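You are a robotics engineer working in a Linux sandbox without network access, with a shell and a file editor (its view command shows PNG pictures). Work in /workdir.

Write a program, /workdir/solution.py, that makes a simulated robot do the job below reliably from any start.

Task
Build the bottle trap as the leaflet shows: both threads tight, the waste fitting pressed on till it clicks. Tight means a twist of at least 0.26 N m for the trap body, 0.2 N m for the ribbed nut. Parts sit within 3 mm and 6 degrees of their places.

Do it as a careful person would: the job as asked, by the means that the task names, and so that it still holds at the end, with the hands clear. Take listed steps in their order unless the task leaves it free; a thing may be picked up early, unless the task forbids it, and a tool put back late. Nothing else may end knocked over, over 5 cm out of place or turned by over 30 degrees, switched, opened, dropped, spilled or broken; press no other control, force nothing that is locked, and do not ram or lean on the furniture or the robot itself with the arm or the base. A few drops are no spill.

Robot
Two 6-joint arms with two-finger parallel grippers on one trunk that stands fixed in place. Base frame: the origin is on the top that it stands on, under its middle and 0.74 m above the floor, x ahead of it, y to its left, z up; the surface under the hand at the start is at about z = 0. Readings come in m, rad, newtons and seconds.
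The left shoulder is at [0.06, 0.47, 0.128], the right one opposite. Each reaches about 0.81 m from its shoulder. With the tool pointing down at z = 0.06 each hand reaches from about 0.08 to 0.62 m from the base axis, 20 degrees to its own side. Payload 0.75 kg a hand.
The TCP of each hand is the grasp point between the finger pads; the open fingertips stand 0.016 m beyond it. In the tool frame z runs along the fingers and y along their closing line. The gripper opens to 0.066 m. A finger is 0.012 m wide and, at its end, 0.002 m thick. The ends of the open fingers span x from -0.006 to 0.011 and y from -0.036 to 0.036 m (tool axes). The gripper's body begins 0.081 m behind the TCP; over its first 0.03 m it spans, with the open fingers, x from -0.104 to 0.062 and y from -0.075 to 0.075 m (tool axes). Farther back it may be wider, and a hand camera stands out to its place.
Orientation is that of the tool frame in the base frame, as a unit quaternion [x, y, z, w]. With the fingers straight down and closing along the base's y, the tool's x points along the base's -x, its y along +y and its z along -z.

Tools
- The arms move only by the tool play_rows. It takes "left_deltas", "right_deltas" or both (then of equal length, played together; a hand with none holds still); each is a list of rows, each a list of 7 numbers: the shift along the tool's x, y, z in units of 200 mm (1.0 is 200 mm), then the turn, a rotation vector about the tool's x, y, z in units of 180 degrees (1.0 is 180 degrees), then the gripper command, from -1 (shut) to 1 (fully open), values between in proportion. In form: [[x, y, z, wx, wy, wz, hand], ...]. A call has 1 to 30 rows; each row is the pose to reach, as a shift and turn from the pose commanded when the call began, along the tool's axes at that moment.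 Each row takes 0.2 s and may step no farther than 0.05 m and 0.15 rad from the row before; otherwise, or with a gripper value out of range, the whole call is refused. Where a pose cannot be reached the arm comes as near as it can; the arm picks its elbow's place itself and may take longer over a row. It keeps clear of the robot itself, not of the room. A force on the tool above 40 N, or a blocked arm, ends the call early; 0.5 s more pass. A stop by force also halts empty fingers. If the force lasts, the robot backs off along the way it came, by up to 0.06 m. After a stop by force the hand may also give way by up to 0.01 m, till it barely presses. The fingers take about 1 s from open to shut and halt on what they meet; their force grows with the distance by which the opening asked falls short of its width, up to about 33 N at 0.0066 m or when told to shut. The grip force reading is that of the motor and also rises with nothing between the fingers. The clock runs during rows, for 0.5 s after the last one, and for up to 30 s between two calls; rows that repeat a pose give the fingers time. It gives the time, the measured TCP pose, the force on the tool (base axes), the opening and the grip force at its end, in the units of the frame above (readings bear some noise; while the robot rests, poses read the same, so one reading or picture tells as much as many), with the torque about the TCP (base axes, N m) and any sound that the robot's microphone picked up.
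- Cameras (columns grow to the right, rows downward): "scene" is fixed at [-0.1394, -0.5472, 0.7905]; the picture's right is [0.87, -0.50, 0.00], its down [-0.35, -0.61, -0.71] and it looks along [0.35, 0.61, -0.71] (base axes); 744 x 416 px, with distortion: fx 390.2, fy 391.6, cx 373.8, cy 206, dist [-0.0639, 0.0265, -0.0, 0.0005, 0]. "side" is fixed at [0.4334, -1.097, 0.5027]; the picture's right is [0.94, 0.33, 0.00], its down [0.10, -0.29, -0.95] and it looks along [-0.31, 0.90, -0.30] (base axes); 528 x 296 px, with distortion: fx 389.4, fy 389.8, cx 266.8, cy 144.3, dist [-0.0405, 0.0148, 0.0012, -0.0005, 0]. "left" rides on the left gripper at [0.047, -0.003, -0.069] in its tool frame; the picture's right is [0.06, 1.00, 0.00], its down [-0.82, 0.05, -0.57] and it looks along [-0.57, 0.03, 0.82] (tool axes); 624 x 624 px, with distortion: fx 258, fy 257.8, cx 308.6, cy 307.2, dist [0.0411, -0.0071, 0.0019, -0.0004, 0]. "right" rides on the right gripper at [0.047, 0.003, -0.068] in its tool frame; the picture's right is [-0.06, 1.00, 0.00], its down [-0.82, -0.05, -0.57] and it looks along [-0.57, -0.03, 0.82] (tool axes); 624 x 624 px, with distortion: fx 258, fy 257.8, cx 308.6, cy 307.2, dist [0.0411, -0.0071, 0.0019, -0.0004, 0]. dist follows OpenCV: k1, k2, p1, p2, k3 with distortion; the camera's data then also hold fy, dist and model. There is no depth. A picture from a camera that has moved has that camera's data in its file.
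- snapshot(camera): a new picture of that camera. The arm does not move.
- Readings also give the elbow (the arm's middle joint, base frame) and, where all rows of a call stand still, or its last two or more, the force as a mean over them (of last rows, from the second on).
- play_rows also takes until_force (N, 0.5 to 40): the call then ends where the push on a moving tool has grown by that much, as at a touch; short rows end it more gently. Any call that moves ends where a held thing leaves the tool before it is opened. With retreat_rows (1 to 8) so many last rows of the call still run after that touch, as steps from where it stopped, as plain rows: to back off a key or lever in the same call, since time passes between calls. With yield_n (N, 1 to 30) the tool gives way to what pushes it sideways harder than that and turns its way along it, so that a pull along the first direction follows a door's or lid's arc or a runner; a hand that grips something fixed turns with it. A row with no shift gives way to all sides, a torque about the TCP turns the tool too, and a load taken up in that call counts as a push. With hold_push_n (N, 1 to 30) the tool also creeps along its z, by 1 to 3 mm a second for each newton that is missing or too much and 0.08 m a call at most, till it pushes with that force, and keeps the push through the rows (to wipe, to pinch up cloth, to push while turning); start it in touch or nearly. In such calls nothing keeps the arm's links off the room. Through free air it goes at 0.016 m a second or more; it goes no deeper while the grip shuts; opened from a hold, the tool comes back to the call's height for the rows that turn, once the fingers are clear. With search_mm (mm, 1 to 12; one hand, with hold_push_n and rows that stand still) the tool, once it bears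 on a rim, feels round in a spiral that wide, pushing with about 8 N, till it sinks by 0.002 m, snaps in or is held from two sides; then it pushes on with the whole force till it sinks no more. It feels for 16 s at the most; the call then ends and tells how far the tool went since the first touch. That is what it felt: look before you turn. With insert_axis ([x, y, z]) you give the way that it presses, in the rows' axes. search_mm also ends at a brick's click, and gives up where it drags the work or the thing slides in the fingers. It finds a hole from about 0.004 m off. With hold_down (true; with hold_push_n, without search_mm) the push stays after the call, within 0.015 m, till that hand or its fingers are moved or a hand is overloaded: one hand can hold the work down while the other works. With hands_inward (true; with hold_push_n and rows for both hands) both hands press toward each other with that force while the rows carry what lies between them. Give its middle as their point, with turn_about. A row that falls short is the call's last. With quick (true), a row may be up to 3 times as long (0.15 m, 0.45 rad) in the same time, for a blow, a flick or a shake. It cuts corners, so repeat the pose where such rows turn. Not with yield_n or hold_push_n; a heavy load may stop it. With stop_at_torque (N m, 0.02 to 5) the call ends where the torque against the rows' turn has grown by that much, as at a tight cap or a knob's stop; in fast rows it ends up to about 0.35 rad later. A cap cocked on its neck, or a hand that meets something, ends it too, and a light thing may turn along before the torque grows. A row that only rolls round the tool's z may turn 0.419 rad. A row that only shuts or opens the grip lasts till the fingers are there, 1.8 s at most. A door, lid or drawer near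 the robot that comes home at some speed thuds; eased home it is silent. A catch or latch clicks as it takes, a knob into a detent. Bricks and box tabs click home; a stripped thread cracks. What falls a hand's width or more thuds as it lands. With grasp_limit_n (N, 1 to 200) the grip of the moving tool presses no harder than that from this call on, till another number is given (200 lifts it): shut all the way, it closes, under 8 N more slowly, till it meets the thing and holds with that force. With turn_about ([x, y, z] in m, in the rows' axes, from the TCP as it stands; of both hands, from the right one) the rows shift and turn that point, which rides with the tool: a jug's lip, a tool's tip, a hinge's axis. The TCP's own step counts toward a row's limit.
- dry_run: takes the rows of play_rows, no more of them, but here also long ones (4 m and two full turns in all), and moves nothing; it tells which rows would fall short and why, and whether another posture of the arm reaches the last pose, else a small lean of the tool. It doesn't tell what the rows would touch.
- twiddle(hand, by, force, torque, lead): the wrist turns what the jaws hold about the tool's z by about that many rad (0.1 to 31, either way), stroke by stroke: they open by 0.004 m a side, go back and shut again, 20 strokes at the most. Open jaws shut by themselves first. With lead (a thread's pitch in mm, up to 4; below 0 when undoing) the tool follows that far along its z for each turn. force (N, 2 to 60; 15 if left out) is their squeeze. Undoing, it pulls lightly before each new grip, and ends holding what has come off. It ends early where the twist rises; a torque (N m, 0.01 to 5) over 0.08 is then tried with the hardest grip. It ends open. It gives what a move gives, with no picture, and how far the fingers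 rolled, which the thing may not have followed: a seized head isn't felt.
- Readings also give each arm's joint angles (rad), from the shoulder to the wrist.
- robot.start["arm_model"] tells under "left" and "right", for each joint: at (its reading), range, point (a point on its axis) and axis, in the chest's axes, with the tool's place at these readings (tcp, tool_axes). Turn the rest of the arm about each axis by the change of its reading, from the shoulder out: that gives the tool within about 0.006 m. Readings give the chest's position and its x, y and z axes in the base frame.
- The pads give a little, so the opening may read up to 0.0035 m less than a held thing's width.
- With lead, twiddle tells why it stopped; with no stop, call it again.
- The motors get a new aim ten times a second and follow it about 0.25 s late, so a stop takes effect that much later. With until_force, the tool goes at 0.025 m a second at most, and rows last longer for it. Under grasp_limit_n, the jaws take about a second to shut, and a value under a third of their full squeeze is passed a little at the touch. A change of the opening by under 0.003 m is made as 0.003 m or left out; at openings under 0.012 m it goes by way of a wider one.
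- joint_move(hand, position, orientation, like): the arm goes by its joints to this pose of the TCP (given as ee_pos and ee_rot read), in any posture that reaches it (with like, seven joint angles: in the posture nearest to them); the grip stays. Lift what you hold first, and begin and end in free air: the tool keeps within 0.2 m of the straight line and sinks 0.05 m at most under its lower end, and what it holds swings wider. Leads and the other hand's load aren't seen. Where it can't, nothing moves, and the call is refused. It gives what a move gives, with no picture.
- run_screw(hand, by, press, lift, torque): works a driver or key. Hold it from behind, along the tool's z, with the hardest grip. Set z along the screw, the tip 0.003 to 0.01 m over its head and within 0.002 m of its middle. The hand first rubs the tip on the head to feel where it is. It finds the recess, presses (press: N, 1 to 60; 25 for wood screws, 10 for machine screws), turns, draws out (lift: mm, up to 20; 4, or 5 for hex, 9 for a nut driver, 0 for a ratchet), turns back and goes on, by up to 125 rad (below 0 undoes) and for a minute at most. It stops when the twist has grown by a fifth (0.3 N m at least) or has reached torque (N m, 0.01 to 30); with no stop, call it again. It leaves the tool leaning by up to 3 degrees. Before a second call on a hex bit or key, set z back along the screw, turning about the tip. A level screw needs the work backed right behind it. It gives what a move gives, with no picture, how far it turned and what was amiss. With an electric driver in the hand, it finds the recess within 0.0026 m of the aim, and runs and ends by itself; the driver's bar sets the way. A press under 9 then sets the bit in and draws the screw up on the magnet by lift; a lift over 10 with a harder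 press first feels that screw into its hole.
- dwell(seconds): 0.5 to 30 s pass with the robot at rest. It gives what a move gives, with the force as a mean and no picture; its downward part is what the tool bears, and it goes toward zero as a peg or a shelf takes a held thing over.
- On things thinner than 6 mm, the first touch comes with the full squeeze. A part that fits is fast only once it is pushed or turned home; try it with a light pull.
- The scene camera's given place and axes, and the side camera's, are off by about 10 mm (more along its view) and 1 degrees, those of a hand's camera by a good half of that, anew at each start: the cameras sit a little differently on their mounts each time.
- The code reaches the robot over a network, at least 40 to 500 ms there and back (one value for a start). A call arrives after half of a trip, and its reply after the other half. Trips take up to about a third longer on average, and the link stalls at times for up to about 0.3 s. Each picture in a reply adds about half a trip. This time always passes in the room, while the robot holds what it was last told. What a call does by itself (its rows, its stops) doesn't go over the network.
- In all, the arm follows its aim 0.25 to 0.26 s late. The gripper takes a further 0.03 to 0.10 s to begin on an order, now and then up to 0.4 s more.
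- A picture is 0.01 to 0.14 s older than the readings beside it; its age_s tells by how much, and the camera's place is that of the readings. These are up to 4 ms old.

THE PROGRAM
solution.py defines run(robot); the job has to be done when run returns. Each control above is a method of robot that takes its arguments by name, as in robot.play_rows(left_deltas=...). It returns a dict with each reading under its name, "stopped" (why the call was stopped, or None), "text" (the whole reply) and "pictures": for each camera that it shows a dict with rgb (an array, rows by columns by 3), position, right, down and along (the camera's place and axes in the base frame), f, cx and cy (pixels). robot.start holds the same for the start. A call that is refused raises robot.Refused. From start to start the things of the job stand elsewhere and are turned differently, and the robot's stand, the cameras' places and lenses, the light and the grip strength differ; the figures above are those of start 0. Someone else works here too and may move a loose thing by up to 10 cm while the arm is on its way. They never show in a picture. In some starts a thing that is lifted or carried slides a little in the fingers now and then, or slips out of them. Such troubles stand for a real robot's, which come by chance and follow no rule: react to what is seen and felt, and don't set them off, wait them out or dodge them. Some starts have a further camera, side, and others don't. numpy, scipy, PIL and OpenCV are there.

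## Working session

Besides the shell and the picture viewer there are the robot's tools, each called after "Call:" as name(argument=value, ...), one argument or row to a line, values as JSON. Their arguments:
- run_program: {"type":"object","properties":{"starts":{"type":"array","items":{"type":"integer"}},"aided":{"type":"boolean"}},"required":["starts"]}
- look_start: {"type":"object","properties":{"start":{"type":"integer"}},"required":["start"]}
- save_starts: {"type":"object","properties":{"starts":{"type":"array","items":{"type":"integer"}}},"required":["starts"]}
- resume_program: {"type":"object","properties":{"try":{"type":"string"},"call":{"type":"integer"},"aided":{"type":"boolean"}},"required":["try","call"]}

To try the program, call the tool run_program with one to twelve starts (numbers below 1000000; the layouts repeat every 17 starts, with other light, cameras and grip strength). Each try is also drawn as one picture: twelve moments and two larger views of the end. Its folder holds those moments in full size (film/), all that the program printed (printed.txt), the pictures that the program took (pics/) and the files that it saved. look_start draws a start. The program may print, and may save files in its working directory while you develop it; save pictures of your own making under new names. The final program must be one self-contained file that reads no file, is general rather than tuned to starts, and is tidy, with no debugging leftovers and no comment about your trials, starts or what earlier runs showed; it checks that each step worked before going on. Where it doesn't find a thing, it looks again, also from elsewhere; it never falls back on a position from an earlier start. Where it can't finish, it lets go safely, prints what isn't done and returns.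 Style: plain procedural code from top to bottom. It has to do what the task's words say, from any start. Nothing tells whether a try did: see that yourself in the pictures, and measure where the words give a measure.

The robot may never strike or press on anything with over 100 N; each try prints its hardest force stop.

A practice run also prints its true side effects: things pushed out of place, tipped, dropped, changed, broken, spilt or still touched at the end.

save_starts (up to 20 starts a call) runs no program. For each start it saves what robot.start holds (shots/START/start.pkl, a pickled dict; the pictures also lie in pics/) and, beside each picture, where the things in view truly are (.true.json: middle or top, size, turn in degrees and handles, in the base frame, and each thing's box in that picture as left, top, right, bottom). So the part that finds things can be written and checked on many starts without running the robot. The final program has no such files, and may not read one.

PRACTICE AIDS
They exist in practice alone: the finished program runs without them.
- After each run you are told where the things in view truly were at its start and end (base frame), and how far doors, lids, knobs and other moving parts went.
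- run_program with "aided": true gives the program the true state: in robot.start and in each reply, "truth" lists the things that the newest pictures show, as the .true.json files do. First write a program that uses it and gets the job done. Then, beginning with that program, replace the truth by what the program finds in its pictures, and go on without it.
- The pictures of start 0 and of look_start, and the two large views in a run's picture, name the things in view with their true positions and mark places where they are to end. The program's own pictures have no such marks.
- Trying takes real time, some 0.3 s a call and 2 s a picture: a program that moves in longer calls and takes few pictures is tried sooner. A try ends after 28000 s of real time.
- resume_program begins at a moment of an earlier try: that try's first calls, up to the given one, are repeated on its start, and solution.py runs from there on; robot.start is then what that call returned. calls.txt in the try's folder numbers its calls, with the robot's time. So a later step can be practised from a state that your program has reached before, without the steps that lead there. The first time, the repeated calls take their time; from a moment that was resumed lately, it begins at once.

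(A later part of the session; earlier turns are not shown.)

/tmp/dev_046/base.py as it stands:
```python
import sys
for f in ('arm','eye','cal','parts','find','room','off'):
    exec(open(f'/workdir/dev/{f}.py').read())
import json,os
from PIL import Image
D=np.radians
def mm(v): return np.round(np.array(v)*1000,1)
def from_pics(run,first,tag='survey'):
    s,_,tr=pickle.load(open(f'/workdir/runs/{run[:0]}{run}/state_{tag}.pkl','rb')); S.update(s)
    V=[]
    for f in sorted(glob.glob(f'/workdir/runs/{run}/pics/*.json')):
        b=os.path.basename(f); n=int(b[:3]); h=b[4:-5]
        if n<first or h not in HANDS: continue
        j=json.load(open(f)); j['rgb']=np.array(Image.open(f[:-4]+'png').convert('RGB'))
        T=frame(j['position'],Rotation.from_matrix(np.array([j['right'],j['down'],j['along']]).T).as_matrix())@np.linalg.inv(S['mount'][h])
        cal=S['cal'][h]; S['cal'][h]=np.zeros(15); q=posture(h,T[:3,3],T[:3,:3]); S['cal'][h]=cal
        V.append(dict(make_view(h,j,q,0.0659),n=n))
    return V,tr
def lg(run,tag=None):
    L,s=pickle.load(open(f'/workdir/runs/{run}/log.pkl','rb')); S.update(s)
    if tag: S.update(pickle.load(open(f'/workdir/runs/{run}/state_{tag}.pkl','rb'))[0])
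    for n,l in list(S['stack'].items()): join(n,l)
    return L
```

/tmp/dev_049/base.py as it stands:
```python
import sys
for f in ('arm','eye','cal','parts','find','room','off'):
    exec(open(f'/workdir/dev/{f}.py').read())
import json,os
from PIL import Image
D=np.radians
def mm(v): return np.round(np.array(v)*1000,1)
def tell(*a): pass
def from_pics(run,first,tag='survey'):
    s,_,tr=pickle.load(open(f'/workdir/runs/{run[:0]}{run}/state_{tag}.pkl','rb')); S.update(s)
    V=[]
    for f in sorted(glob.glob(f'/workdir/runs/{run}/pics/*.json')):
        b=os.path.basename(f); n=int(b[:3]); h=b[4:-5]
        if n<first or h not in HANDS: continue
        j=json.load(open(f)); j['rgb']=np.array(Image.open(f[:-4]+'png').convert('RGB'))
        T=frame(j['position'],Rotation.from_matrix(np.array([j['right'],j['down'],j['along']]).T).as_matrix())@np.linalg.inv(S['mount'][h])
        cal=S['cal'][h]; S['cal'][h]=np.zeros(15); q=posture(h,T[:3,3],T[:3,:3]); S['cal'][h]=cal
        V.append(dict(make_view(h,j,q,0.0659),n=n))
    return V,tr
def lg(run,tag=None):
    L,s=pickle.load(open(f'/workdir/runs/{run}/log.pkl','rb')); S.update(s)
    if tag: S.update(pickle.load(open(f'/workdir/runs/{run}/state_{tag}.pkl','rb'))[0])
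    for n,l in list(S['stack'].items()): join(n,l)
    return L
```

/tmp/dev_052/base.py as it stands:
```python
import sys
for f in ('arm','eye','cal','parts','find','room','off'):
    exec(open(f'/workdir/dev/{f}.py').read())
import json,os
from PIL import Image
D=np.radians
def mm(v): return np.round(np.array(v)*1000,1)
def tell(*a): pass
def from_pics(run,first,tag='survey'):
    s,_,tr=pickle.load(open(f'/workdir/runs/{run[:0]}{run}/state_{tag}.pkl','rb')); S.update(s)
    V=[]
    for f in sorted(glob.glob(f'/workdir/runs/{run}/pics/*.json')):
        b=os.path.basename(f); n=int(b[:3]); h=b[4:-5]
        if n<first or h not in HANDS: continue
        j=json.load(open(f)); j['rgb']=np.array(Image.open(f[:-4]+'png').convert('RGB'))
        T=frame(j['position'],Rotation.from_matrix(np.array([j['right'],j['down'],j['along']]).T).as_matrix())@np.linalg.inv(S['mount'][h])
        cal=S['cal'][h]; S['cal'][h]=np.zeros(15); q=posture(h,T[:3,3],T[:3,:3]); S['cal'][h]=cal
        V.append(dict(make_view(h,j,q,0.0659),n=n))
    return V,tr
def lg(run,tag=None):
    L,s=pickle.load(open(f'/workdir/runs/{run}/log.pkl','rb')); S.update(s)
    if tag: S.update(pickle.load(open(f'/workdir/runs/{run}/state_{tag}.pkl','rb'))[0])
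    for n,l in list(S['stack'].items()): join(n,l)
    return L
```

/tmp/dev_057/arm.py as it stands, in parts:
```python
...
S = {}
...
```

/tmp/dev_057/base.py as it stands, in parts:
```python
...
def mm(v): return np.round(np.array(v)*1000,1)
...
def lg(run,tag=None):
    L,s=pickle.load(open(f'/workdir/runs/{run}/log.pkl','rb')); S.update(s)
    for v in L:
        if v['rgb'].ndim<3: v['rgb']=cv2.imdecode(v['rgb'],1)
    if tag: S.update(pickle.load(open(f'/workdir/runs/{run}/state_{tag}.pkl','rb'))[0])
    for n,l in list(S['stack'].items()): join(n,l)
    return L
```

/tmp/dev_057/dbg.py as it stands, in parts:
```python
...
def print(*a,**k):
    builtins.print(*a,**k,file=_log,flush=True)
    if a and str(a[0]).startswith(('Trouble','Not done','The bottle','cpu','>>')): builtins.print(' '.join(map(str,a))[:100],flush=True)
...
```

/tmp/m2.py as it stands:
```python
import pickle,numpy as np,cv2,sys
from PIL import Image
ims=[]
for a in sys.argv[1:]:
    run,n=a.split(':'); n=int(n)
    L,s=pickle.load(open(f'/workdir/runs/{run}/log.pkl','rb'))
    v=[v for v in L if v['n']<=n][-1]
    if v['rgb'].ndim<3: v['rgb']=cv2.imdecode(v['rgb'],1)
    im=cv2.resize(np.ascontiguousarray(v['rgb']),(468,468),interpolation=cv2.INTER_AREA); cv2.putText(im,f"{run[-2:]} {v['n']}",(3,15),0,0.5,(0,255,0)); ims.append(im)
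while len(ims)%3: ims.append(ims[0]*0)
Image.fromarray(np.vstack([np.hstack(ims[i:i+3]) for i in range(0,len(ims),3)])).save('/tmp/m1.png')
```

```bash
cd /workdir; awk '/CHECKPOINT 1/,/CHECKPOINT 2/' runs/057_start107/log.txt | cut -c1-190; grep -B8 -A6 "steps farther" runs/057_start107/log.txt | cut -c1-190; echo ======; awk '/CHECKPOINT 4/,/CHECKPOINT 5/' runs/057_start108/log.txt | cut -c1-190; grep -B6 -A6 "left the tool; the comm" runs/057_start108/log.txt | cut -c1-190 | head -30
```

```text
CHECKPOINT 1 call 135 sim 278 23:09:43
   grip left ring yaw -65 z [ 0.  0. -1.] pitch 0 cost 2.3 None
   grip left ring yaw -65 z [ 0.  0. -1.] pitch 0 cost 2.3 None
   sight ring [ 39.  226.3  11.9] moved [0.6 0.4 0.4] tilt [0. 0.] 0.73
   sight ring [ 38.9 226.1  12.2] moved [-0.  -0.1  0.3] tilt [0. 0.] 0.73
#152 306s shut left p [ 44.1 200.2  28.1] z [-0.  0.] q5 1.1 F [-0.4, -0.8, 6.9] T [0.43, -0.18, -0.05] w 0.0018 g 32.2
   held ring [  4.  -26.7  16.3] tilt [1.1 1.2] moved [ 0.7  0.2 -0.8] w 0.0018 0.54
   held ring [  3.9 -26.5  16.9] tilt [0.1 2. ] moved [-0.1  0.2  0.5] w 0.0018 0.66
   sight stack [165.1   0.7   0.4] moved [-0.  -0.4  0.4] tilt [0. 0.] 0.55
   TRUTH ring [0.167, 0.001, 0.054] yaw -2.0 tilt 2 [0.051, 0.057] 
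   TRUTH cup [0.165, 0.005, 0.024] yaw -123.0 tilt 0 [0.0, 0.048] 
   TRUTH tube [0.213, 0.241, 0.067] yaw -133.0 tilt 0 [0.004, 0.129] 
   entered -0.1 -0.0
   rests -0.0
#169 335s  left p [191.    2.5  65.1] z [1.7 0.8] q5 -0.04 F [0.6, -2.2, -1.1] T [0.09, -0.06, 0.01] w 0.0018 g 32.0
   sight stack [159.4   2.7   1. ] moved [-5.7  1.9  0.5] tilt [0. 0.] 0.59
   gauge ring [159.4   2.2  32.6] moved [-0.  -0.5 -4.3] 0.55 False
   TRUTH ring [0.166, -0.003, 0.043] yaw 5.0 tilt 34 [0.019, 0.068] 
   TRUTH cup [0.16, 0.003, 0.024] yaw -123.0 tilt 0 [0.0, 0.048] 
   sight stack [159.2   2.8   1.1] moved [-0.3  0.1  0.1] tilt [0. 0.] 0.61
   gauge ring [159.5   2.6  34.3] moved [ 0.3 -0.2 -2.8] 0.56 False
   TRUTH ring [0.166, -0.003, 0.043] yaw 5.0 tilt 34 [0.019, 0.068] 
   TRUTH cup [0.16, 0.003, 0.024] yaw -123.0 tilt 0 [0.0, 0.048] 
   sight stack [158.9   2.5   1.3] moved [-0.2 -0.3  0.2] tilt [0. 0.] 0.56
   gauge ring [158.7   2.3  38.2] moved [-0.3 -0.2  0.8] 0.52 False
   TRUTH ring [0.166, -0.003, 0.043] yaw 5.0 tilt 34 [0.019, 0.068] 
   TRUTH cup [0.16, 0.003, 0.024] yaw -123.0 tilt 0 [0.0, 0.048] 
Trouble: the ring is not home
      at <lambda> > drop_in > confirm call 193
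  sought ring [162.2  -1.9  40.9] 0.77 0.76 5
   TRUTH ring [0.166, -0.003, 0.043] yaw 5.0 tilt 34 [0.019, 0.068] 
   grip left ring yaw -36 z [-0.565  0.195 -0.801] pitch 20 cost 58.8 stack
   grip right ring yaw -39 z [-0.394  0.495 -0.774] pitch 0 cost 29.2 None
   sight ring [163.7  -2.6  41.1] moved [ 1.4 -0.7  0.2] tilt [ 21.5 -27.9] 0.68
   sight ring [162.8   1.1  41.4] moved [-0.9  3.7  0.3] tilt [ 20.6 -27.9] 0.74
#239 467s shut right p [159.3  11.9  72. ] z [-22.6  28.3] q5 -0.03 F [1.3, 1.1, -0.4] T [-0.11, 0.0, 0.12] w 0.0023 g 32.1
   held ring [  4.2 -26.8  17.6] tilt [1.9 0.7] moved [0.7 0.1 0.7] w 0.0023 0.64
   place ring [245.  60.   0.] 0 cost -22.3
Trouble: row 3 steps farther than a row can; nothing moved
      at <lambda> > drop_in > bring > make_ready > shift > set_down > travel > line > follow > play > call > call > call > _answer call 246
   place ring [  85. -100.    0.] -160 cost -7.3
   held ring [  4.1 -26.6  17.2] tilt [1.1 1.2] moved [-0.1  0.1 -0.4] w 0.0023 0.75
   grip left ring yaw -2 z [-0.  0. -1.] pitch 0 cost 9.1 None
   grip left ring yaw -2 z [-0.  0. -1.] pitch 0 cost 9.1 None
   sight ring [  85.2 -101.2    0.4] moved [0.4 0.9 0.4] tilt [0. 0.] 0.81
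   sight ring [  85.3 -101.3    0.5] moved [ 0.1 -0.1  0.2] tilt [0. 0.] 0.77
#279 545s shut left p [ 111.4 -104.6   18.6] z [ 0.4 -0.1] q5 0.02 F [-1.8, 16.2, -0.1] T [-0.36, 0.05, 0.0] w 0.0034 g 32.3
   held ring [  2.8 -26.5  17.8] tilt [-0.   1.2] moved [-0.7  0.4  1.8] w 0.0034 0.68
   held ring [  2.9 -26.2  17.4] tilt [-0.5  0.9] moved [ 0.1  0.2 -0.4] w 0.0034 0.69
   sight stack [155.6   8.3   1.4] moved [-3.3  5.8  0.1] tilt [0. 0.] 0.72
   TRUTH ring [0.157, 0.008, 0.055] yaw -105.0 tilt 1 [0.053, 0.057] 
   TRUTH cup [0.157, 0.009, 0.024] yaw -123.0 tilt 0 [0.0, 0.048] 
   TRUTH tube [0.213, 0.241, 0.067] yaw -133.0 tilt 0 [0.004, 0.129] 
   entered 0.9 0.9
   rests 0.9
#296 573s  left p [182.2  10.9  67.2] z [0.9 0.1] q5 -0.02 F [0.1, 4.3, -2.5] T [-0.33, 0.03, 0.01] w 0.0034 g 32.2
   sight stack [155.9   8.3   1.6] moved [ 0.3 -0.1  0.2] tilt [0. 0.] 0.68
   gauge ring [156.3   8.7  36.7] moved [ 0.4  0.4 -0.9] 0.78 True
   TRUTH ring [0.157, 0.009, 0.038] yaw -105.0 tilt 0 [0.036, 0.04] 
   TRUTH cup [0.157, 0.009, 0.024] yaw -123.0 tilt 0 [0.0, 0.048] 
CHECKPOINT 2 call 307 sim 589 23:14:23
   TRUTH ring [0.166, -0.003, 0.043] yaw 5.0 tilt 34 [0.019, 0.068] 
   grip left ring yaw -36 z [-0.565  0.195 -0.801] pitch 20 cost 58.8 stack
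   grip right ring yaw -39 z [-0.394  0.495 -0.774] pitch 0 cost 29.2 None
   sight ring [163.7  -2.6  41.1] moved [ 1.4 -0.7  0.2] tilt [ 21.5 -27.9] 0.68
   sight ring [162.8   1.1  41.4] moved [-0.9  3.7  0.3] tilt [ 20.6 -27.9] 0.74
#239 467s shut right p [159.3  11.9  72. ] z [-22.6  28.3] q5 -0.03 F [1.3, 1.1, -0.4] T [-0.11, 0.0, 0.12] w 0.0023 g 32.1
   held ring [  4.2 -26.8  17.6] tilt [1.9 0.7] moved [0.7 0.1 0.7] w 0.0023 0.64
   place ring [245.  60.   0.] 0 cost -22.3
Trouble: row 3 steps farther than a row can; nothing moved
      at <lambda> > drop_in > bring > make_ready > shift > set_down > travel > line > follow > play > call > call > call > _answer call 246
   place ring [  85. -100.    0.] -160 cost -7.3
   held ring [  4.1 -26.6  17.2] tilt [1.1 1.2] moved [-0.1  0.1 -0.4] w 0.0023 0.75
   grip left ring yaw -2 z [-0.  0. -1.] pitch 0 cost 9.1 None
   grip left ring yaw -2 z [-0.  0. -1.] pitch 0 cost 9.1 None
   sight ring [  85.2 -101.2    0.4] moved [0.4 0.9 0.4] tilt [0. 0.] 0.81
======
CHECKPOINT 4 call 513 sim 1069 23:23:24
   grip left washer yaw -80 z [ 0.  0. -1.] pitch 0 cost 9.8 None
   side [166.7  -1.8  -0.1] moved [ 0.5 -1.4  0.2] tilt [-0.1  0. ] 0.74 room 15.0
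   side miss [-0.4  0.1 -0.6]
#527 1103s steady right p [166.8  -0.9  84.5] z [12.4 55.9] q5 -0.05 F [-1.5, -1.3, 0.6] T [-0.29, 0.1, -0.08] w 0.052 g 32.6
   grip left washer yaw -80 z [ 0.  0. -1.] pitch 0 cost 9.8 None
   sight washer [196.  233.3  10.4] moved [-0.2 -0.3 -0.6] tilt [0. 0.] 0.81
   sight washer [195.9 233.   10. ] moved [-0.1 -0.3 -0.4] tilt [0. 0.] 0.79
#542 1135s shut left p [194.1 230.1  28.8] z [-0.2  0.3] q5 1.35 F [-0.4, 0.1, -1.0] T [-0.12, -0.03, 0.04] w 0.0245 g 0.0
   held washer [ 3.6 -0.  18.1] tilt [0.3 0.5] moved [ 0.3 -0.  -0.1] w 0.0247 0.74
   held washer [ 3.5  0.  18.4] tilt [0.2 0.3] moved [-0.1  0.   0.2] w 0.0248 0.77
   sight stack [167.2   0.1  -0.6] moved [ 1.   0.4 -0.3] tilt [0.4 0.1] 0.51
   hook washer lined [1.6 0.7 5. ] F [-4.3, 12.4, -7.1] ([0.173, 0.001, 0.182], 7, [0.175, 0.188])
   hook washer hung [ 1.9 -0.8 -1.4] F [0.5, -0.3, -1.7] ([0.174, 0.0, 0.175], 7, [0.169, 0.181])
   hook washer drawn [-1.5  0.8  0.3] F [-3.9, 13.9, -8.7] ([0.17, 0.001, 0.177], 8, [0.17, 0.183])
   hook washer lowered [ 0.  -0.1 -1.1] F [4.7, -17.1, 13.1] ([0.172, 0.0, 0.175], 8, [0.168, 0.181])
   sight stack [167.4  -1.2  -0.8] moved [ 0.2 -1.3 -0.2] tilt [0.3 0.4] 0.6
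   gauge washer [167.9  -0.4 113.6] moved [-0.  -0.1 -6.3] 0.53 False
   TRUTH washer [0.171, 0.0, 0.17] yaw -105.0 tilt 16 [0.162, 0.179] 
   TRUTH cup [0.171, 0.0, 0.024] yaw 52.0 tilt 0 [0.0, 0.048] 
   sight stack [167.3  -1.2  -0.9] moved [-0.  -0.  -0.2] tilt [0.2 0.5] 0.6
   gauge washer [167.9  -0.1 113.3] moved [ 0.1  0.  -6.5] 0.59 False
   TRUTH washer [0.171, 0.0, 0.17] yaw -105.0 tilt 16 [0.162, 0.179] 
   TRUTH cup [0.171, 0.0, 0.024] yaw 52.0 tilt 0 [0.0, 0.048] 
   sight stack [166.5  -1.5  -1.1] moved [-0.8 -0.3 -0.1] tilt [0.5 0.5] 0.59
   gauge washer [167.2  -0.3 116.8] moved [-0.3  0.1 -2.9] 0.6 False
   TRUTH washer [0.171, 0.0, 0.17] yaw -105.0 tilt 16 [0.162, 0.179] 
   TRUTH cup [0.171, 0.0, 0.024] yaw 52.0 tilt 0 [0.0, 0.048] 
Trouble: the washer is not home
      at <lambda> > drop_in > confirm call 591
  sought washer [166.    0.4 166.5] 0.97 0.78 5
   TRUTH washer [0.171, 0.0, 0.17] yaw -105.0 tilt 16 [0.162, 0.179] 
CHECKPOINT 5 call 627 sim 1314 23:28:31
   TRUTH cup [0.172, -0.002, 0.024] yaw 78.0 tilt 0 [0.0, 0.048] 
   gauge body [168.1  -0.3  44.5] moved [-0.6  0.6 -1.8] 0.65 False
#295 612s rolled right p [167.6  -0.7 121. ] z [-0.3 -1.9] q5 2.85 F [-1.3, -5.3, 13.1] T [0.15, 0.04, 0.06] w 0.038 g 33.2
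   TRUTH body [0.185, -0.001, 0.081] yaw 2.0 tilt 0 [0.042, 0.12] 
   TRUTH cup [0.172, -0.001, 0.024] yaw 76.0 tilt 0 [0.0, 0.048] 
   gauge body [167.   -0.9  41.4] moved [-1.1 -0.6 -3.1] 0.58 False
   ! 306 play_rows stopped in row 9 (right hand): the held thing left the tool; the commanded pose is now the measured one
Trouble: the right arm was stopped: stopped in row 9 (right hand): the held thing left the tool; the commanded pose is now the measured one
      at screw_on_body > rise > line > follow > play call 306
  sought stack [162.3 -35.7  28. ] 0.14 0.72 5
   TRUTH stack [0.161, -0.059, 0.031] yaw 90.0 tilt 81 [-0.001, 0.064] 
   grip right stack yaw 1 z [ 0.043  0.207 -0.977] pitch 70 cost 12.0 None
   sight stack [162.6 -36.7  27.4] moved [ 0.3 -1.  -0.6] tilt [-11.5 -55.4] 0.75
   sight stack [162.7 -36.8  27.5] moved [ 0.1 -0.1  0.2] tilt [-11.5 -55.3] 0.72
```

```bash
cd /workdir; for s in 97 98 99 100 101 102 103 104 105 106 107 108; do echo == $s; grep -E "^-?[0-9.]+:" runs/057_start$s/log.txt | sed 's/.*\(\( [^ ]*\)\{9\}\) *$/\1/' | cut -c1-150; grep "push" runs/057_start$s/log.txt | tail -1 | cut -c1-40; grep "hook washer lowered" runs/057_start$s/log.txt; done; cat runs/057_start100/printed.txt | tail -20
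```

```text
== 97
 -4.27:0.10 -4.37:0.07 -4.47:0.12 -4.57:0.11 -4.67:0.27 -4.71:0.32 -4.75:0.52 -4.79:0.61 
 -4.4 108.5] moved [-0.  -0.1 -2.4] 0.62 False
 105.8] moved [ 0.2  0.1 -2.7] 0.62 False
 -2.10:0.33 -2.14:0.36 -2.18:0.36 -2.22:0.44 -2.26:0.44 -2.30:0.51 -2.34:0.41 -2.38:0.87 
#707 1250s push 9 right p [165.7   1.6 2
   hook washer lowered [-0.4  0.9 -1.5] F [-4.3, -11.7, -2.7] ([0.168, 0.003, 0.175], 8, [0.169, 0.18])
== 98
 -2.83:0.06 -2.93:0.08 -3.03:0.11 -3.13:0.30 -3.17:0.35 -3.21:0.18 -3.31:0.53 -3.35:0.71 
 moved [ 0.8  0.5 -2. ] 0.64 False
 moved [ 0.9  0.6 -3. ] 0.66 False
 -1.04:0.30 -1.08:0.38 -1.12:0.37 -1.16:0.40 -1.20:0.45 -1.24:0.43 -1.28:0.09 -1.38:0.65 
#689 1253s push 9 left p [167.8  -5.9 21
   hook washer lowered [ 0.  -0.5 -1.7] F [0.8, -3.1, 4.4] ([0.156, -0.002, 0.174], 8, [0.168, 0.181])
== 99
 -3.64:0.05 -3.74:0.07 -3.84:0.10 -3.94:0.07 -4.04:0.09 -4.14:0.28 -4.18:0.42 -4.22:0.60 
 108.4] moved [-0.   0.4 -2.3] 0.64 False
 0.8 105.9] moved [-0.2  0.4 -2.5] 0.6 False
 -2.62:0.33 -2.66:0.32 -2.70:0.37 -2.74:0.42 -2.78:0.42 -2.82:0.42 -2.86:0.44 -2.90:0.59 
#646 1142s push 5 right p [164.6   5.  2
   hook washer lowered [ 0.3  0.6 -2.1] F [-5.8, -15.4, -5.4] ([0.163, 0.005, 0.174], 10, [0.167, 0.181])
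== 100
 -3.20:0.06 -3.30:0.13 -3.40:0.08 -3.50:0.07 -3.60:0.06 -3.70:0.29 -3.74:0.56 -3.78:0.70 
 moved [ 0.  -0.2 -3. ] 0.61 False
 105.8] moved [ 0.  -0.2 -2.5] 0.65 False
 -2.11:0.42 -2.15:0.43 -2.19:0.28 -2.23:0.31 -2.27:0.36 -2.31:0.41 -2.35:0.49 -2.39:0.67 
#621 1094s push 9 right p [166.1   4.4 2
   hook washer lowered [-0.1  0.2 -2.6] F [0.8, 3.3, 5.1] ([0.158, 0.002, 0.174], 9, [0.167, 0.181])
== 101
 -3.81:0.10 -3.91:0.14 -4.01:0.09 -4.11:0.11 -4.21:0.09 -4.31:0.32 -4.35:0.53 -4.39:0.71 
 0.4 108.8] moved [ 0.2 -1.3 -2.4] 0.65 False
 0.4 106. ] moved [-0.1 -1.3 -2.8] 0.66 False
 -1.72:0.33 -1.76:0.30 -1.80:0.32 -1.84:0.37 -1.88:0.37 -1.92:0.35 -1.96:0.44 -2.00:0.74 
#676 1111s push 13 right p [164.4   4.1 
   hook washer lowered [-0.9 -0.  -0.3] F [4.2, 9.4, 14.0] ([0.16, 0.003, 0.176], 9, [0.169, 0.182])
== 102
 -2.50:0.11 -2.60:0.06 -2.70:0.13 -2.80:0.10 -2.90:0.04 -3.00:0.11 -3.10:0.15 -3.20:0.72 
 108.8] moved [ 0.2  0.4 -2.5] 0.64 False
 ] moved [ 0.2  0.2 -2.7] 0.66 False
 -1.81:0.34 -1.85:0.36 -1.89:0.35 -1.93:0.10 -2.03:0.48 -2.07:0.50 -2.11:0.57 -2.15:0.82 
#659 1027s push 13 right p [170.2   2.4 
   hook washer lowered [ 0.3  0.6 -2.9] F [-2.3, -7.1, -3.7] ([0.168, -0.002, 0.174], 7, [0.168, 0.179])
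== 103
 -2.47:0.09 -2.57:0.08 -2.67:0.06 -2.77:0.08 -2.87:0.06 -2.97:0.09 -3.07:0.10 -3.17:0.73 
 108.6] moved [ 0.2  0.2 -2.6] 0.67 False
 105.9] moved [ 0.1  0.7 -2.7] 0.66 False
 -1.50:0.24 -1.54:0.29 -1.58:0.07 -1.68:0.31 -1.72:0.43 -1.76:0.36 -1.80:0.42 -1.84:0.67 
#659 993s push 9 right p [165.1   3.2 21
   hook washer lowered [ 0.3  0.4 -1.8] F [5.1, 16.2, 12.4] ([0.167, 0.001, 0.174], 9, [0.167, 0.18])
== 104
 -3.50:0.10 -3.60:0.05 -3.70:0.09 -3.80:0.25 -3.84:0.36 -3.88:0.47 -3.92:0.54 -3.96:0.63 
 ] moved [-0.   0.3 -2.6] 0.53 False
 -2.2 106.5] moved [-0.6  0.5 -2.5] 0.56 False
 -1.34:0.31 -1.38:0.40 -1.42:0.37 -1.46:0.41 -1.50:0.41 -1.54:0.42 -1.58:0.48 -1.62:0.85 
#667 1104s push 9 right p [164.9   2.8 2
   hook washer lowered [-0.9  0.2  0.5] F [-2.7, -9.5, -1.3] ([0.156, 0.0, 0.176], 10, [0.169, 0.183])
== 105
 -2.60:0.11 -2.70:0.15 -2.80:0.10 -2.90:0.07 -3.00:0.10 -3.10:0.08 -3.20:0.33 -3.24:0.58 
 109.1] moved [ 0.2 -1.  -2.6] 0.69 False
 0.5 106.4] moved [ 0.3 -0.9 -2.7] 0.67 False
 -1.80:0.28 -1.84:0.32 -1.88:0.17 -1.98:0.40 -2.02:0.44 -2.06:0.44 -2.10:0.44 -2.14:0.84 
#640 1076s push 13 right p [162.7   6.  
   hook washer lowered [-0.8 -0.2  0.1] F [1.8, 7.5, 11.9] ([0.167, 0.002, 0.174], 7, [0.168, 0.179])
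== 106
 -3.30:0.09 -3.40:0.08 -3.50:0.06 -3.60:0.07 -3.70:0.11 -3.80:0.25 -3.84:0.50 -3.88:0.70 
  108.5] moved [ 0.1 -1.4 -2.3] 0.72 False
 -4.1 106. ] moved [-0.6 -1.4 -2.5] 0.69 False
 -1.18:0.31 -1.22:0.16 -1.32:0.39 -1.36:0.44 -1.40:0.52 -1.44:0.52 -1.48:0.48 -1.52:0.84 
#939 1732s push 13 right p [167.    2.2 
   hook washer lowered [ 0.2  1.9 -0.1] F [0.0, -0.7, 5.1] ([0.166, 0.002, 0.176], 8, [0.169, 0.182])
== 107
 -3.50:0.08 -3.60:0.14 -3.70:0.08 -3.80:0.09 -3.90:0.11 -4.00:0.10 -4.10:0.52 -4.14:0.72 
  4.4 109.3] moved [-0.1 -0.6 -2.3] 0.62 False
  4.3 106.2] moved [-0.4 -0.7 -3.1] 0.68 False
 -2.52:0.35 -2.56:0.35 -2.60:0.41 -2.64:0.45 -2.68:0.40 -2.72:0.43 -2.76:0.57 -2.80:0.83 
#718 1338s push 13 right p [165.5   8.9 
   hook washer lowered [-0.1  1.4 -1.5] F [4.0, 11.3, 9.8] ([0.166, 0.006, 0.175], 9, [0.167, 0.182])
== 108
 -3.95:0.15 -4.05:0.53 -4.09:0.43 -4.13:0.40 -4.17:0.32 -4.21:0.25 -4.25:0.17 -4.35:0.64 
 1.6 108.1] moved [-0.2  1.1 -2.3] 0.73 False
 1.5 105.3] moved [-0.6  1.1 -2.7] 0.66 False
 -1.38:0.30 -1.42:0.38 -1.46:0.36 -1.50:0.38 -1.54:0.46 -1.58:0.14 -1.68:0.11 -1.78:0.69 
   hook washer lowered [ 0.  -0.1 -1.1] F [4.7, -17.1, 13.1] ([0.172, 0.0, 0.175], 8, [0.168, 0.181])
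The bottle trap is built.
cpu 68
```

```bash
cd /workdir; for s in 97 98 99 100 101 102 103 104 105 106 107 108; do echo == $s; grep -E "sight washer|held washer|hook washer (drawn|lowered)" runs/057_start$s/log.txt | sed -n '2p;4,6p' | cut -c1-130;  done; awk '/CHECKPOINT 6/,/CHECKPOINT 7/' runs/057_start108/log.txt | cut -c1-170; awk '/CHECKPOINT 0/,/CHECKPOINT 1/' runs/057_start107/log.txt | cut -c1-170
```

```text
== 97
   sight washer [  30.4 -176.3   11.8] moved [ 0.   0.4 -0.1] tilt [0. 0.] 0.76
   held washer [ 3.2 -0.  18.3] tilt [1.1 0.5] moved [-0.   0.   0.3] w 0.0255 0.65
   hook washer drawn [-0.6 -0.4  0.6] F [-2.0, -7.9, -5.0] ([0.167, 0.002, 0.177], 8, [0.171, 0.182])
   hook washer lowered [-0.4  0.9 -1.5] F [-4.3, -11.7, -2.7] ([0.168, 0.003, 0.175], 8, [0.169, 0.18])
== 98
   sight washer [225.7 204.5  11.7] moved [ 0.2 -0.1 -0.1] tilt [-2.3  1.3] 0.79
   held washer [ 3.9 -0.1 18.4] tilt [-5.7 -0.2] moved [ 0.3 -0.1 -0.2] w 0.0248 0.69
   hook washer drawn [-1.4  1.   0. ] F [-1.8, 10.1, -6.7] ([0.155, -0.001, 0.176], 9, [0.169, 0.183])
   hook washer lowered [ 0.  -0.5 -1.7] F [0.8, -3.1, 4.4] ([0.156, -0.002, 0.174], 8, [0.168, 0.181])
== 99
   sight washer [  30.2 -188.    11.1] moved [-0.3  0.3 -0.4] tilt [0. 0.] 0.76
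   held washer [ 3.3 -0.1 18.8] tilt [1.  0.6] moved [-0.4  0.   0.4] w 0.0252 0.68
   hook washer drawn [-1.1  0.   0.5] F [-0.5, -1.4, -1.9] ([0.161, 0.005, 0.177], 10, [0.17, 0.184])
   hook washer lowered [ 0.3  0.6 -2.1] F [-5.8, -15.4, -5.4] ([0.163, 0.005, 0.174], 10, [0.167, 0.181])
== 100
   sight washer [  75.1 -195.8   11.3] moved [ 0.4  0.  -0.2] tilt [0. 0.] 0.78
   held washer [ 3.1  0.2 19.5] tilt [ 1.3 -0.3] moved [-0.1  0.   0.1] w 0.0269 0.71
   hook washer drawn [-1.3 -0.8  1.7] F [-3.7, -13.0, -8.9] ([0.156, 0.001, 0.178], 9, [0.171, 0.185])
   hook washer lowered [-0.1  0.2 -2.6] F [0.8, 3.3, 5.1] ([0.158, 0.002, 0.174], 9, [0.167, 0.181])
== 101
   sight washer [  42.4 -178.8   12.1] moved [-0.1 -0.1 -0.1] tilt [0. 0.] 0.76
   held washer [ 3.5  0.1 18. ] tilt [0.1 0.8] moved [-0.1  0.1  0.1] w 0.0239 0.74
   hook washer drawn [-1.2  0.   0.8] F [2.6, 7.2, 2.4] ([0.16, 0.003, 0.177], 9, [0.171, 0.183])
   hook washer lowered [-0.9 -0.  -0.3] F [4.2, 9.4, 14.0] ([0.16, 0.003, 0.176], 9, [0.169, 0.182])
== 102
   sight washer [  57.  -187.7   12.6] moved [-0.1 -0.2 -0.2] tilt [0. 0.] 0.81
   held washer [ 3.2  0.2 19.8] tilt [ 2.3 -0.7] moved [-0.3  0.1  0.4] w 0.0266 0.72
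   hook washer drawn [-0.7 -0.4  0.6] F [-0.2, -2.5, -2.6] ([0.166, -0.002, 0.178], 8, [0.172, 0.183])
   hook washer lowered [ 0.3  0.6 -2.9] F [-2.3, -7.1, -3.7] ([0.168, -0.002, 0.174], 7, [0.168, 0.179])
== 103
   sight washer [  67.4 -211.9   11.4] moved [-0.1  0.1 -0.5] tilt [0. 0.] 0.76
   held washer [ 3.1  0.1 18.4] tilt [1.7 0.4] moved [ 0.1  0.  -0.8] w 0.0267 0.66
   hook washer drawn [-0.1  0.5 -0.6] F [-2.4, -8.6, -6.8] ([0.167, 0.001, 0.175], 9, [0.169, 0.182])
   hook washer lowered [ 0.3  0.4 -1.8] F [5.1, 16.2, 12.4] ([0.167, 0.001, 0.174], 9, [0.167, 0.18])
== 104
   sight washer [  62.  -193.7   12.2] moved [-0.  -0.1 -0.1] tilt [0. 0.] 0.71
   held washer [ 3.2  0.1 17.4] tilt [1.7 0.5] moved [-0.1  0.   0.5] w 0.0241 0.6
   hook washer drawn [-1.  -0.4  1. ] F [2.9, 11.0, 4.1] ([0.156, -0.001, 0.176], 10, [0.17, 0.183])
   hook washer lowered [-0.9  0.2  0.5] F [-2.7, -9.5, -1.3] ([0.156, 0.0, 0.176], 10, [0.169, 0.183])
== 105
   sight washer [  60.3 -209.5   12.3] moved [-0.3 -0.1  0.1] tilt [0. 0.] 0.79
   held washer [ 3.4 -0.1 17.6] tilt [0.1 2.1] moved [ 0.1 -0.1 -0.8] w 0.0244 0.69
   hook washer drawn [-1.7 -0.3  1.1] F [-1.5, -6.5, -5.7] ([0.166, 0.001, 0.177], 9, [0.17, 0.183])
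   hook washer lowered [-0.8 -0.2  0.1] F [1.8, 7.5, 11.9] ([0.167, 0.002, 0.174], 7, [0.168, 0.179])
== 106
   sight washer [  83.8 -187.6   11.8] moved [-0.1  0.1 -0. ] tilt [0. 0.] 0.82
   held washer [ 3.7  0.6 18.9] tilt [0.2 0.2] moved [-0.1  0.   1.2] w 0.0254 0.7
   hook washer drawn [-0.6  0.6  1. ] F [-0.4, -4.1, -3.2] ([0.165, 0.001, 0.177], 8, [0.17, 0.184])
   hook washer lowered [ 0.2  1.9 -0.1] F [0.0, -0.7, 5.1] ([0.166, 0.002, 0.176], 8, [0.169, 0.182])
== 107
   sight washer [  82.5 -204.3   11.8] moved [-0.1  0.1  0. ] tilt [0. 0.] 0.78
   held washer [ 3.4  0.2 18.2] tilt [1.8 0.8] moved [ 0.   0.1 -0.3] w 0.0252 0.66
   hook washer drawn [-0.3  0.5  0.2] F [1.0, 1.5, -1.4] ([0.166, 0.006, 0.177], 9, [0.169, 0.184])
   hook washer lowered [-0.1  1.4 -1.5] F [4.0, 11.3, 9.8] ([0.166, 0.006, 0.175], 9, [0.167, 0.182])
== 108
   sight washer [195.9 233.   10. ] moved [-0.1 -0.3 -0.4] tilt [0. 0.] 0.79
   held washer [ 3.5  0.  18.4] tilt [0.2 0.3] moved [-0.1  0.   0.2] w 0.0248 0.77
   hook washer drawn [-1.5  0.8  0.3] F [-3.9, 13.9, -8.7] ([0.17, 0.001, 0.177], 8, [0.17, 0.183])
   hook washer lowered [ 0.  -0.1 -1.1] F [4.7, -17.1, 13.1] ([0.172, 0.0, 0.175], 8, [0.168, 0.181])
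CHECKPOINT 6 call 771 sim 1603 23:38:08
   grip left fitting yaw -4 z [ 0.  0. -1.] pitch 0 cost 0.1 None
   grip left fitting yaw -4 z [ 0.  0. -1.] pitch 0 cost 0.1 None
   sight fitting [128.7 219.8   3.6] moved [ 4.8  2.7 -0. ] tilt [0. 0.] 0.09
Trouble: the fitting is not where it was
      at press_on_fitting > bring > grasp > sight > need call 780
  sought fitting [ 89.2 288.4   3.7] 1.0 0.84 6
   TRUTH fitting [0.094, 0.289, 0.027] yaw 0.0 tilt 0 [0.004, 0.05] 
   grip left fitting yaw -89 z [ 0.  0. -1.] pitch 0 cost 4.1 None
   side [167.9  -0.4  -0.1] moved [ 0.4 -1.3  1.6] tilt [-0.4 -0.1] 0.8 room 15.0
   side miss [-1.4  0.2  0.3]
#829 1721s steady right p [167.5  -0.8  83.8] z [12.4 55.9] q5 -0.05 F [0.0, -0.7, -0.3] T [-0.05, 0.03, -0.06] w 0.0526 g 33.0
   grip left fitting yaw -89 z [ 0.  0. -1.] pitch 0 cost 4.1 None
   sight fitting [ 88.9 287.9   3.7] moved [-0.3 -0.5  0. ] tilt [0. 0.] 0.75
   sight fitting [ 89.  287.9   3.8] moved [ 0.1 -0.   0.2] tilt [0. 0.] 0.79
#842 1747s shut left p [ 89.1 288.   48.2] z [-0.2  0.1] q5 1.52 F [-1.9, -2.0, 1.5] T [0.2, -0.05, -0.02] w 0.0535 g 32.5
   held fitting [-0.4  0.1 44.6] tilt [0.3 0.1] moved [-0.4  0.1  0.3] w 0.0535 0.81
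   held fitting [-0.3  0.2 44.5] tilt [ 0.2 -0.1] moved [ 0.1  0.1 -0.2] w 0.0535 0.75
   sight stack [167.9   1.8  -1.9] moved [ 0.4  0.9 -0.1] tilt [0.4 0. ] 0.68
   TRUTH fitting [0.171, 0.002, 0.197] yaw -177.0 tilt 0 [0.174, 0.22] 
   TRUTH cup [0.172, 0.002, 0.024] yaw 51.0 tilt 0 [0.0, 0.048] 
   TRUTH tube [0.172, 0.001, 0.111] yaw -66.0 tilt 0 [0.048, 0.173] 
   entered 0.5 12.2
   rests 0.5
#862 1789s  left p [170.2   1.8 196.6] z [-0.6  0. ] q5 -1.61 F [5.7, -24.6, 7.6] T [0.42, 0.09, -0.04] w 0.0535 g 32.1
   sight stack [167.7   1.4  -1.7] moved [-0.2 -0.4  0.1] tilt [0.7 0. ] 0.61
   gauge fitting [169.5   1.6 151.8] moved [0. 0. 0.] 0.77 False
   ! 874 play_rows heard: snap
   sight stack [167.6   1.3  -2.3] moved [-0.2 -0.2 -0.6] tilt [0.7 0. ] 0.61
   gauge fitting [169.3   1.3 150.8] moved [ 0.  -0.1 -0.4] 0.77 False
   TRUTH fitting [0.172, 0.002, 0.174] yaw -178.0 tilt 0 [0.151, 0.197] 
   TRUTH cup [0.172, 0.002, 0.024] yaw 51.0 tilt 0 [0.0, 0.048] 
CHECKPOINT 7 call 885 sim 1832 23:43:38
CHECKPOINT 0 call 107 sim 223 23:08:50
   grip left cup yaw 55 z [-0.296  0.171 -0.94 ] pitch 20 cost 13.9 None
   sight cup [99.6 10.9  0.9] moved [0.4 0.  0.1] tilt [0. 0.] 0.73
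   doubt strainer 0.39
   sight cup [99.6 10.9  1. ] moved [-0.   0.   0.1] tilt [0. 0.] 0.73
#119 248s shut left p [104.4   8.3  33.4] z [-17.    9.7] q5 -0.83 F [-0.6, -1.4, 0.5] T [-0.13, -0.05, 0.06] w 0.0533 g 32.6
   held cup [-5.7  0.2 31.9] tilt [19.7 -0.2] moved [ 0.2  0.2 -0.4] w 0.0533 0.7
   place cup [165.   0.   0.] 0 cost -25.0
   held cup [-5.8  0.2 31.9] tilt [19.8 -0.2] moved [-0. -0.  0.] w 0.0533 0.71
CHECKPOINT 1 call 135 sim 278 23:09:43
```

```bash
cd /workdir; cat > /tmp/t2.py <<'E'
exec(open('/workdir/dev/base.py').read())
L=lg('057_start107','1')
def tr(v,n): return [t['centre'] for k,t in v['truth'].items() if k.endswith(n)]
for v in L:
    if 120<v['n']<200: print(v['n'],v['hand'],tr(v,'cup'),tr(v,'ring'))
print(mm(S['things']['stack'][:3,3]))
E
python3 /tmp/t2.py; python3 /tmp/m2.py 057_start107:135 057_start107:162 057_start107:178
```

```text
122 left [[0.101, 0.011, 0.056]] [[0.04, 0.226, 0.014]]
127 left [[0.166, 0.0, 0.036]] [[0.04, 0.226, 0.014]]
146 left [[0.166, 0.001, 0.024]] [[0.04, 0.226, 0.014]]
149 left [[0.166, 0.001, 0.024]] [[0.04, 0.226, 0.014]]
155 left [[0.166, 0.001, 0.024]] [[0.04, 0.224, 0.045]]
162 left [[0.166, 0.001, 0.024]] [[0.176, -0.042, 0.057]]
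178 left [[0.16, 0.003, 0.024]] [[0.166, -0.003, 0.043]]
185 left [[0.16, 0.003, 0.024]] [[0.166, -0.003, 0.043]]
192 left [[0.16, 0.003, 0.024]] [[0.166, -0.003, 0.043]]
[165.2   1.2   0. ]
```

View /tmp/m1.png

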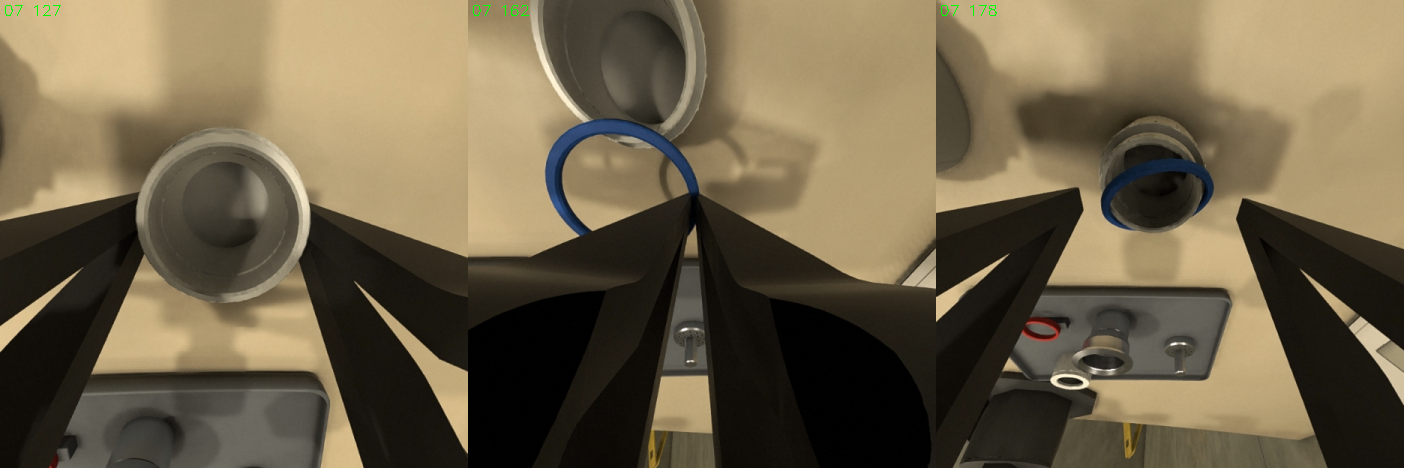

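```bash
cd /workdir; ls; ls dev; wc -l dev/*.py solution.py; cat dev/mk.sh
```

```text
__pycache__
dev
pics
runs
shots
solution.py
start0
arm.py
base.py
cal.py
cal1.py
cal_0.pkl
cal_12.pkl
cal_13.pkl
cal_19.pkl
cal_3.pkl
cal_5.pkl
cal_6.pkl
closeups.pkl
dbg.py
e0.py
e1.py
e2.py
e3.py
e4.py
e5.py
e6.py
e7.py
e8.py
eye.py
f1.py
f2.py
f3.py
f4.py
f5.py
f6.py
find.py
job.py
kin0.py
kin1.py
known_12.pkl
lib0.py
lib1.py
mean_12_left.npy
mean_12_right.npy
mean_1_left.npy
mean_1_right.npy
mk.sh
mont.py
off.py
old
p1.py
p2.py
parts.py
plot.py
r1.py
r2.py
r3.py
r4.py
r5.py
raw.pkl
room.py
sec.pkl
sfm.py
show.py
sub.py
t1.py
t2.py
t3.py
t4.py
t5.py
t6.py
   295 dev/arm.py
    26 dev/base.py
    84 dev/cal.py
    45 dev/cal1.py
    75 dev/dbg.py
     1 dev/e0.py
     3 dev/e1.py
    42 dev/e2.py
    15 dev/e3.py
    11 dev/e4.py
    16 dev/e5.py
    23 dev/e6.py
    18 dev/e7.py
     9 dev/e8.py
   153 dev/eye.py
    33 dev/f1.py
    27 dev/f2.py
    10 dev/f3.py
    55 dev/f4.py
    57 dev/f5.py
    28 dev/f6.py
   269 dev/find.py
   619 dev/job.py
    32 dev/kin0.py
    48 dev/kin1.py
    21 dev/lib0.py
   112 dev/lib1.py
    18 dev/mont.py
    24 dev/off.py
    23 dev/p1.py
    13 dev/p2.py
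   104 dev/parts.py
    12 dev/plot.py
    19 dev/r1.py
    37 dev/r2.py
    11 dev/r3.py
    14 dev/r4.py
    40 dev/r5.py
   392 dev/room.py
   101 dev/sfm.py
    11 dev/show.py
    12 dev/sub.py
     8 dev/t1.py
    21 dev/t2.py
     6 dev/t3.py
    25 dev/t4.py
    14 dev/t5.py
    15 dev/t6.py
  1992 solution.py
  5039 total
#!/bin/bash
cd /workdir/dev; cat arm.py eye.py cal.py parts.py find.py room.py $( [ -f job.py ] && echo job.py ) dbg.py $1.py > ../solution.py; python3 -m py_compile ../solution.py
```

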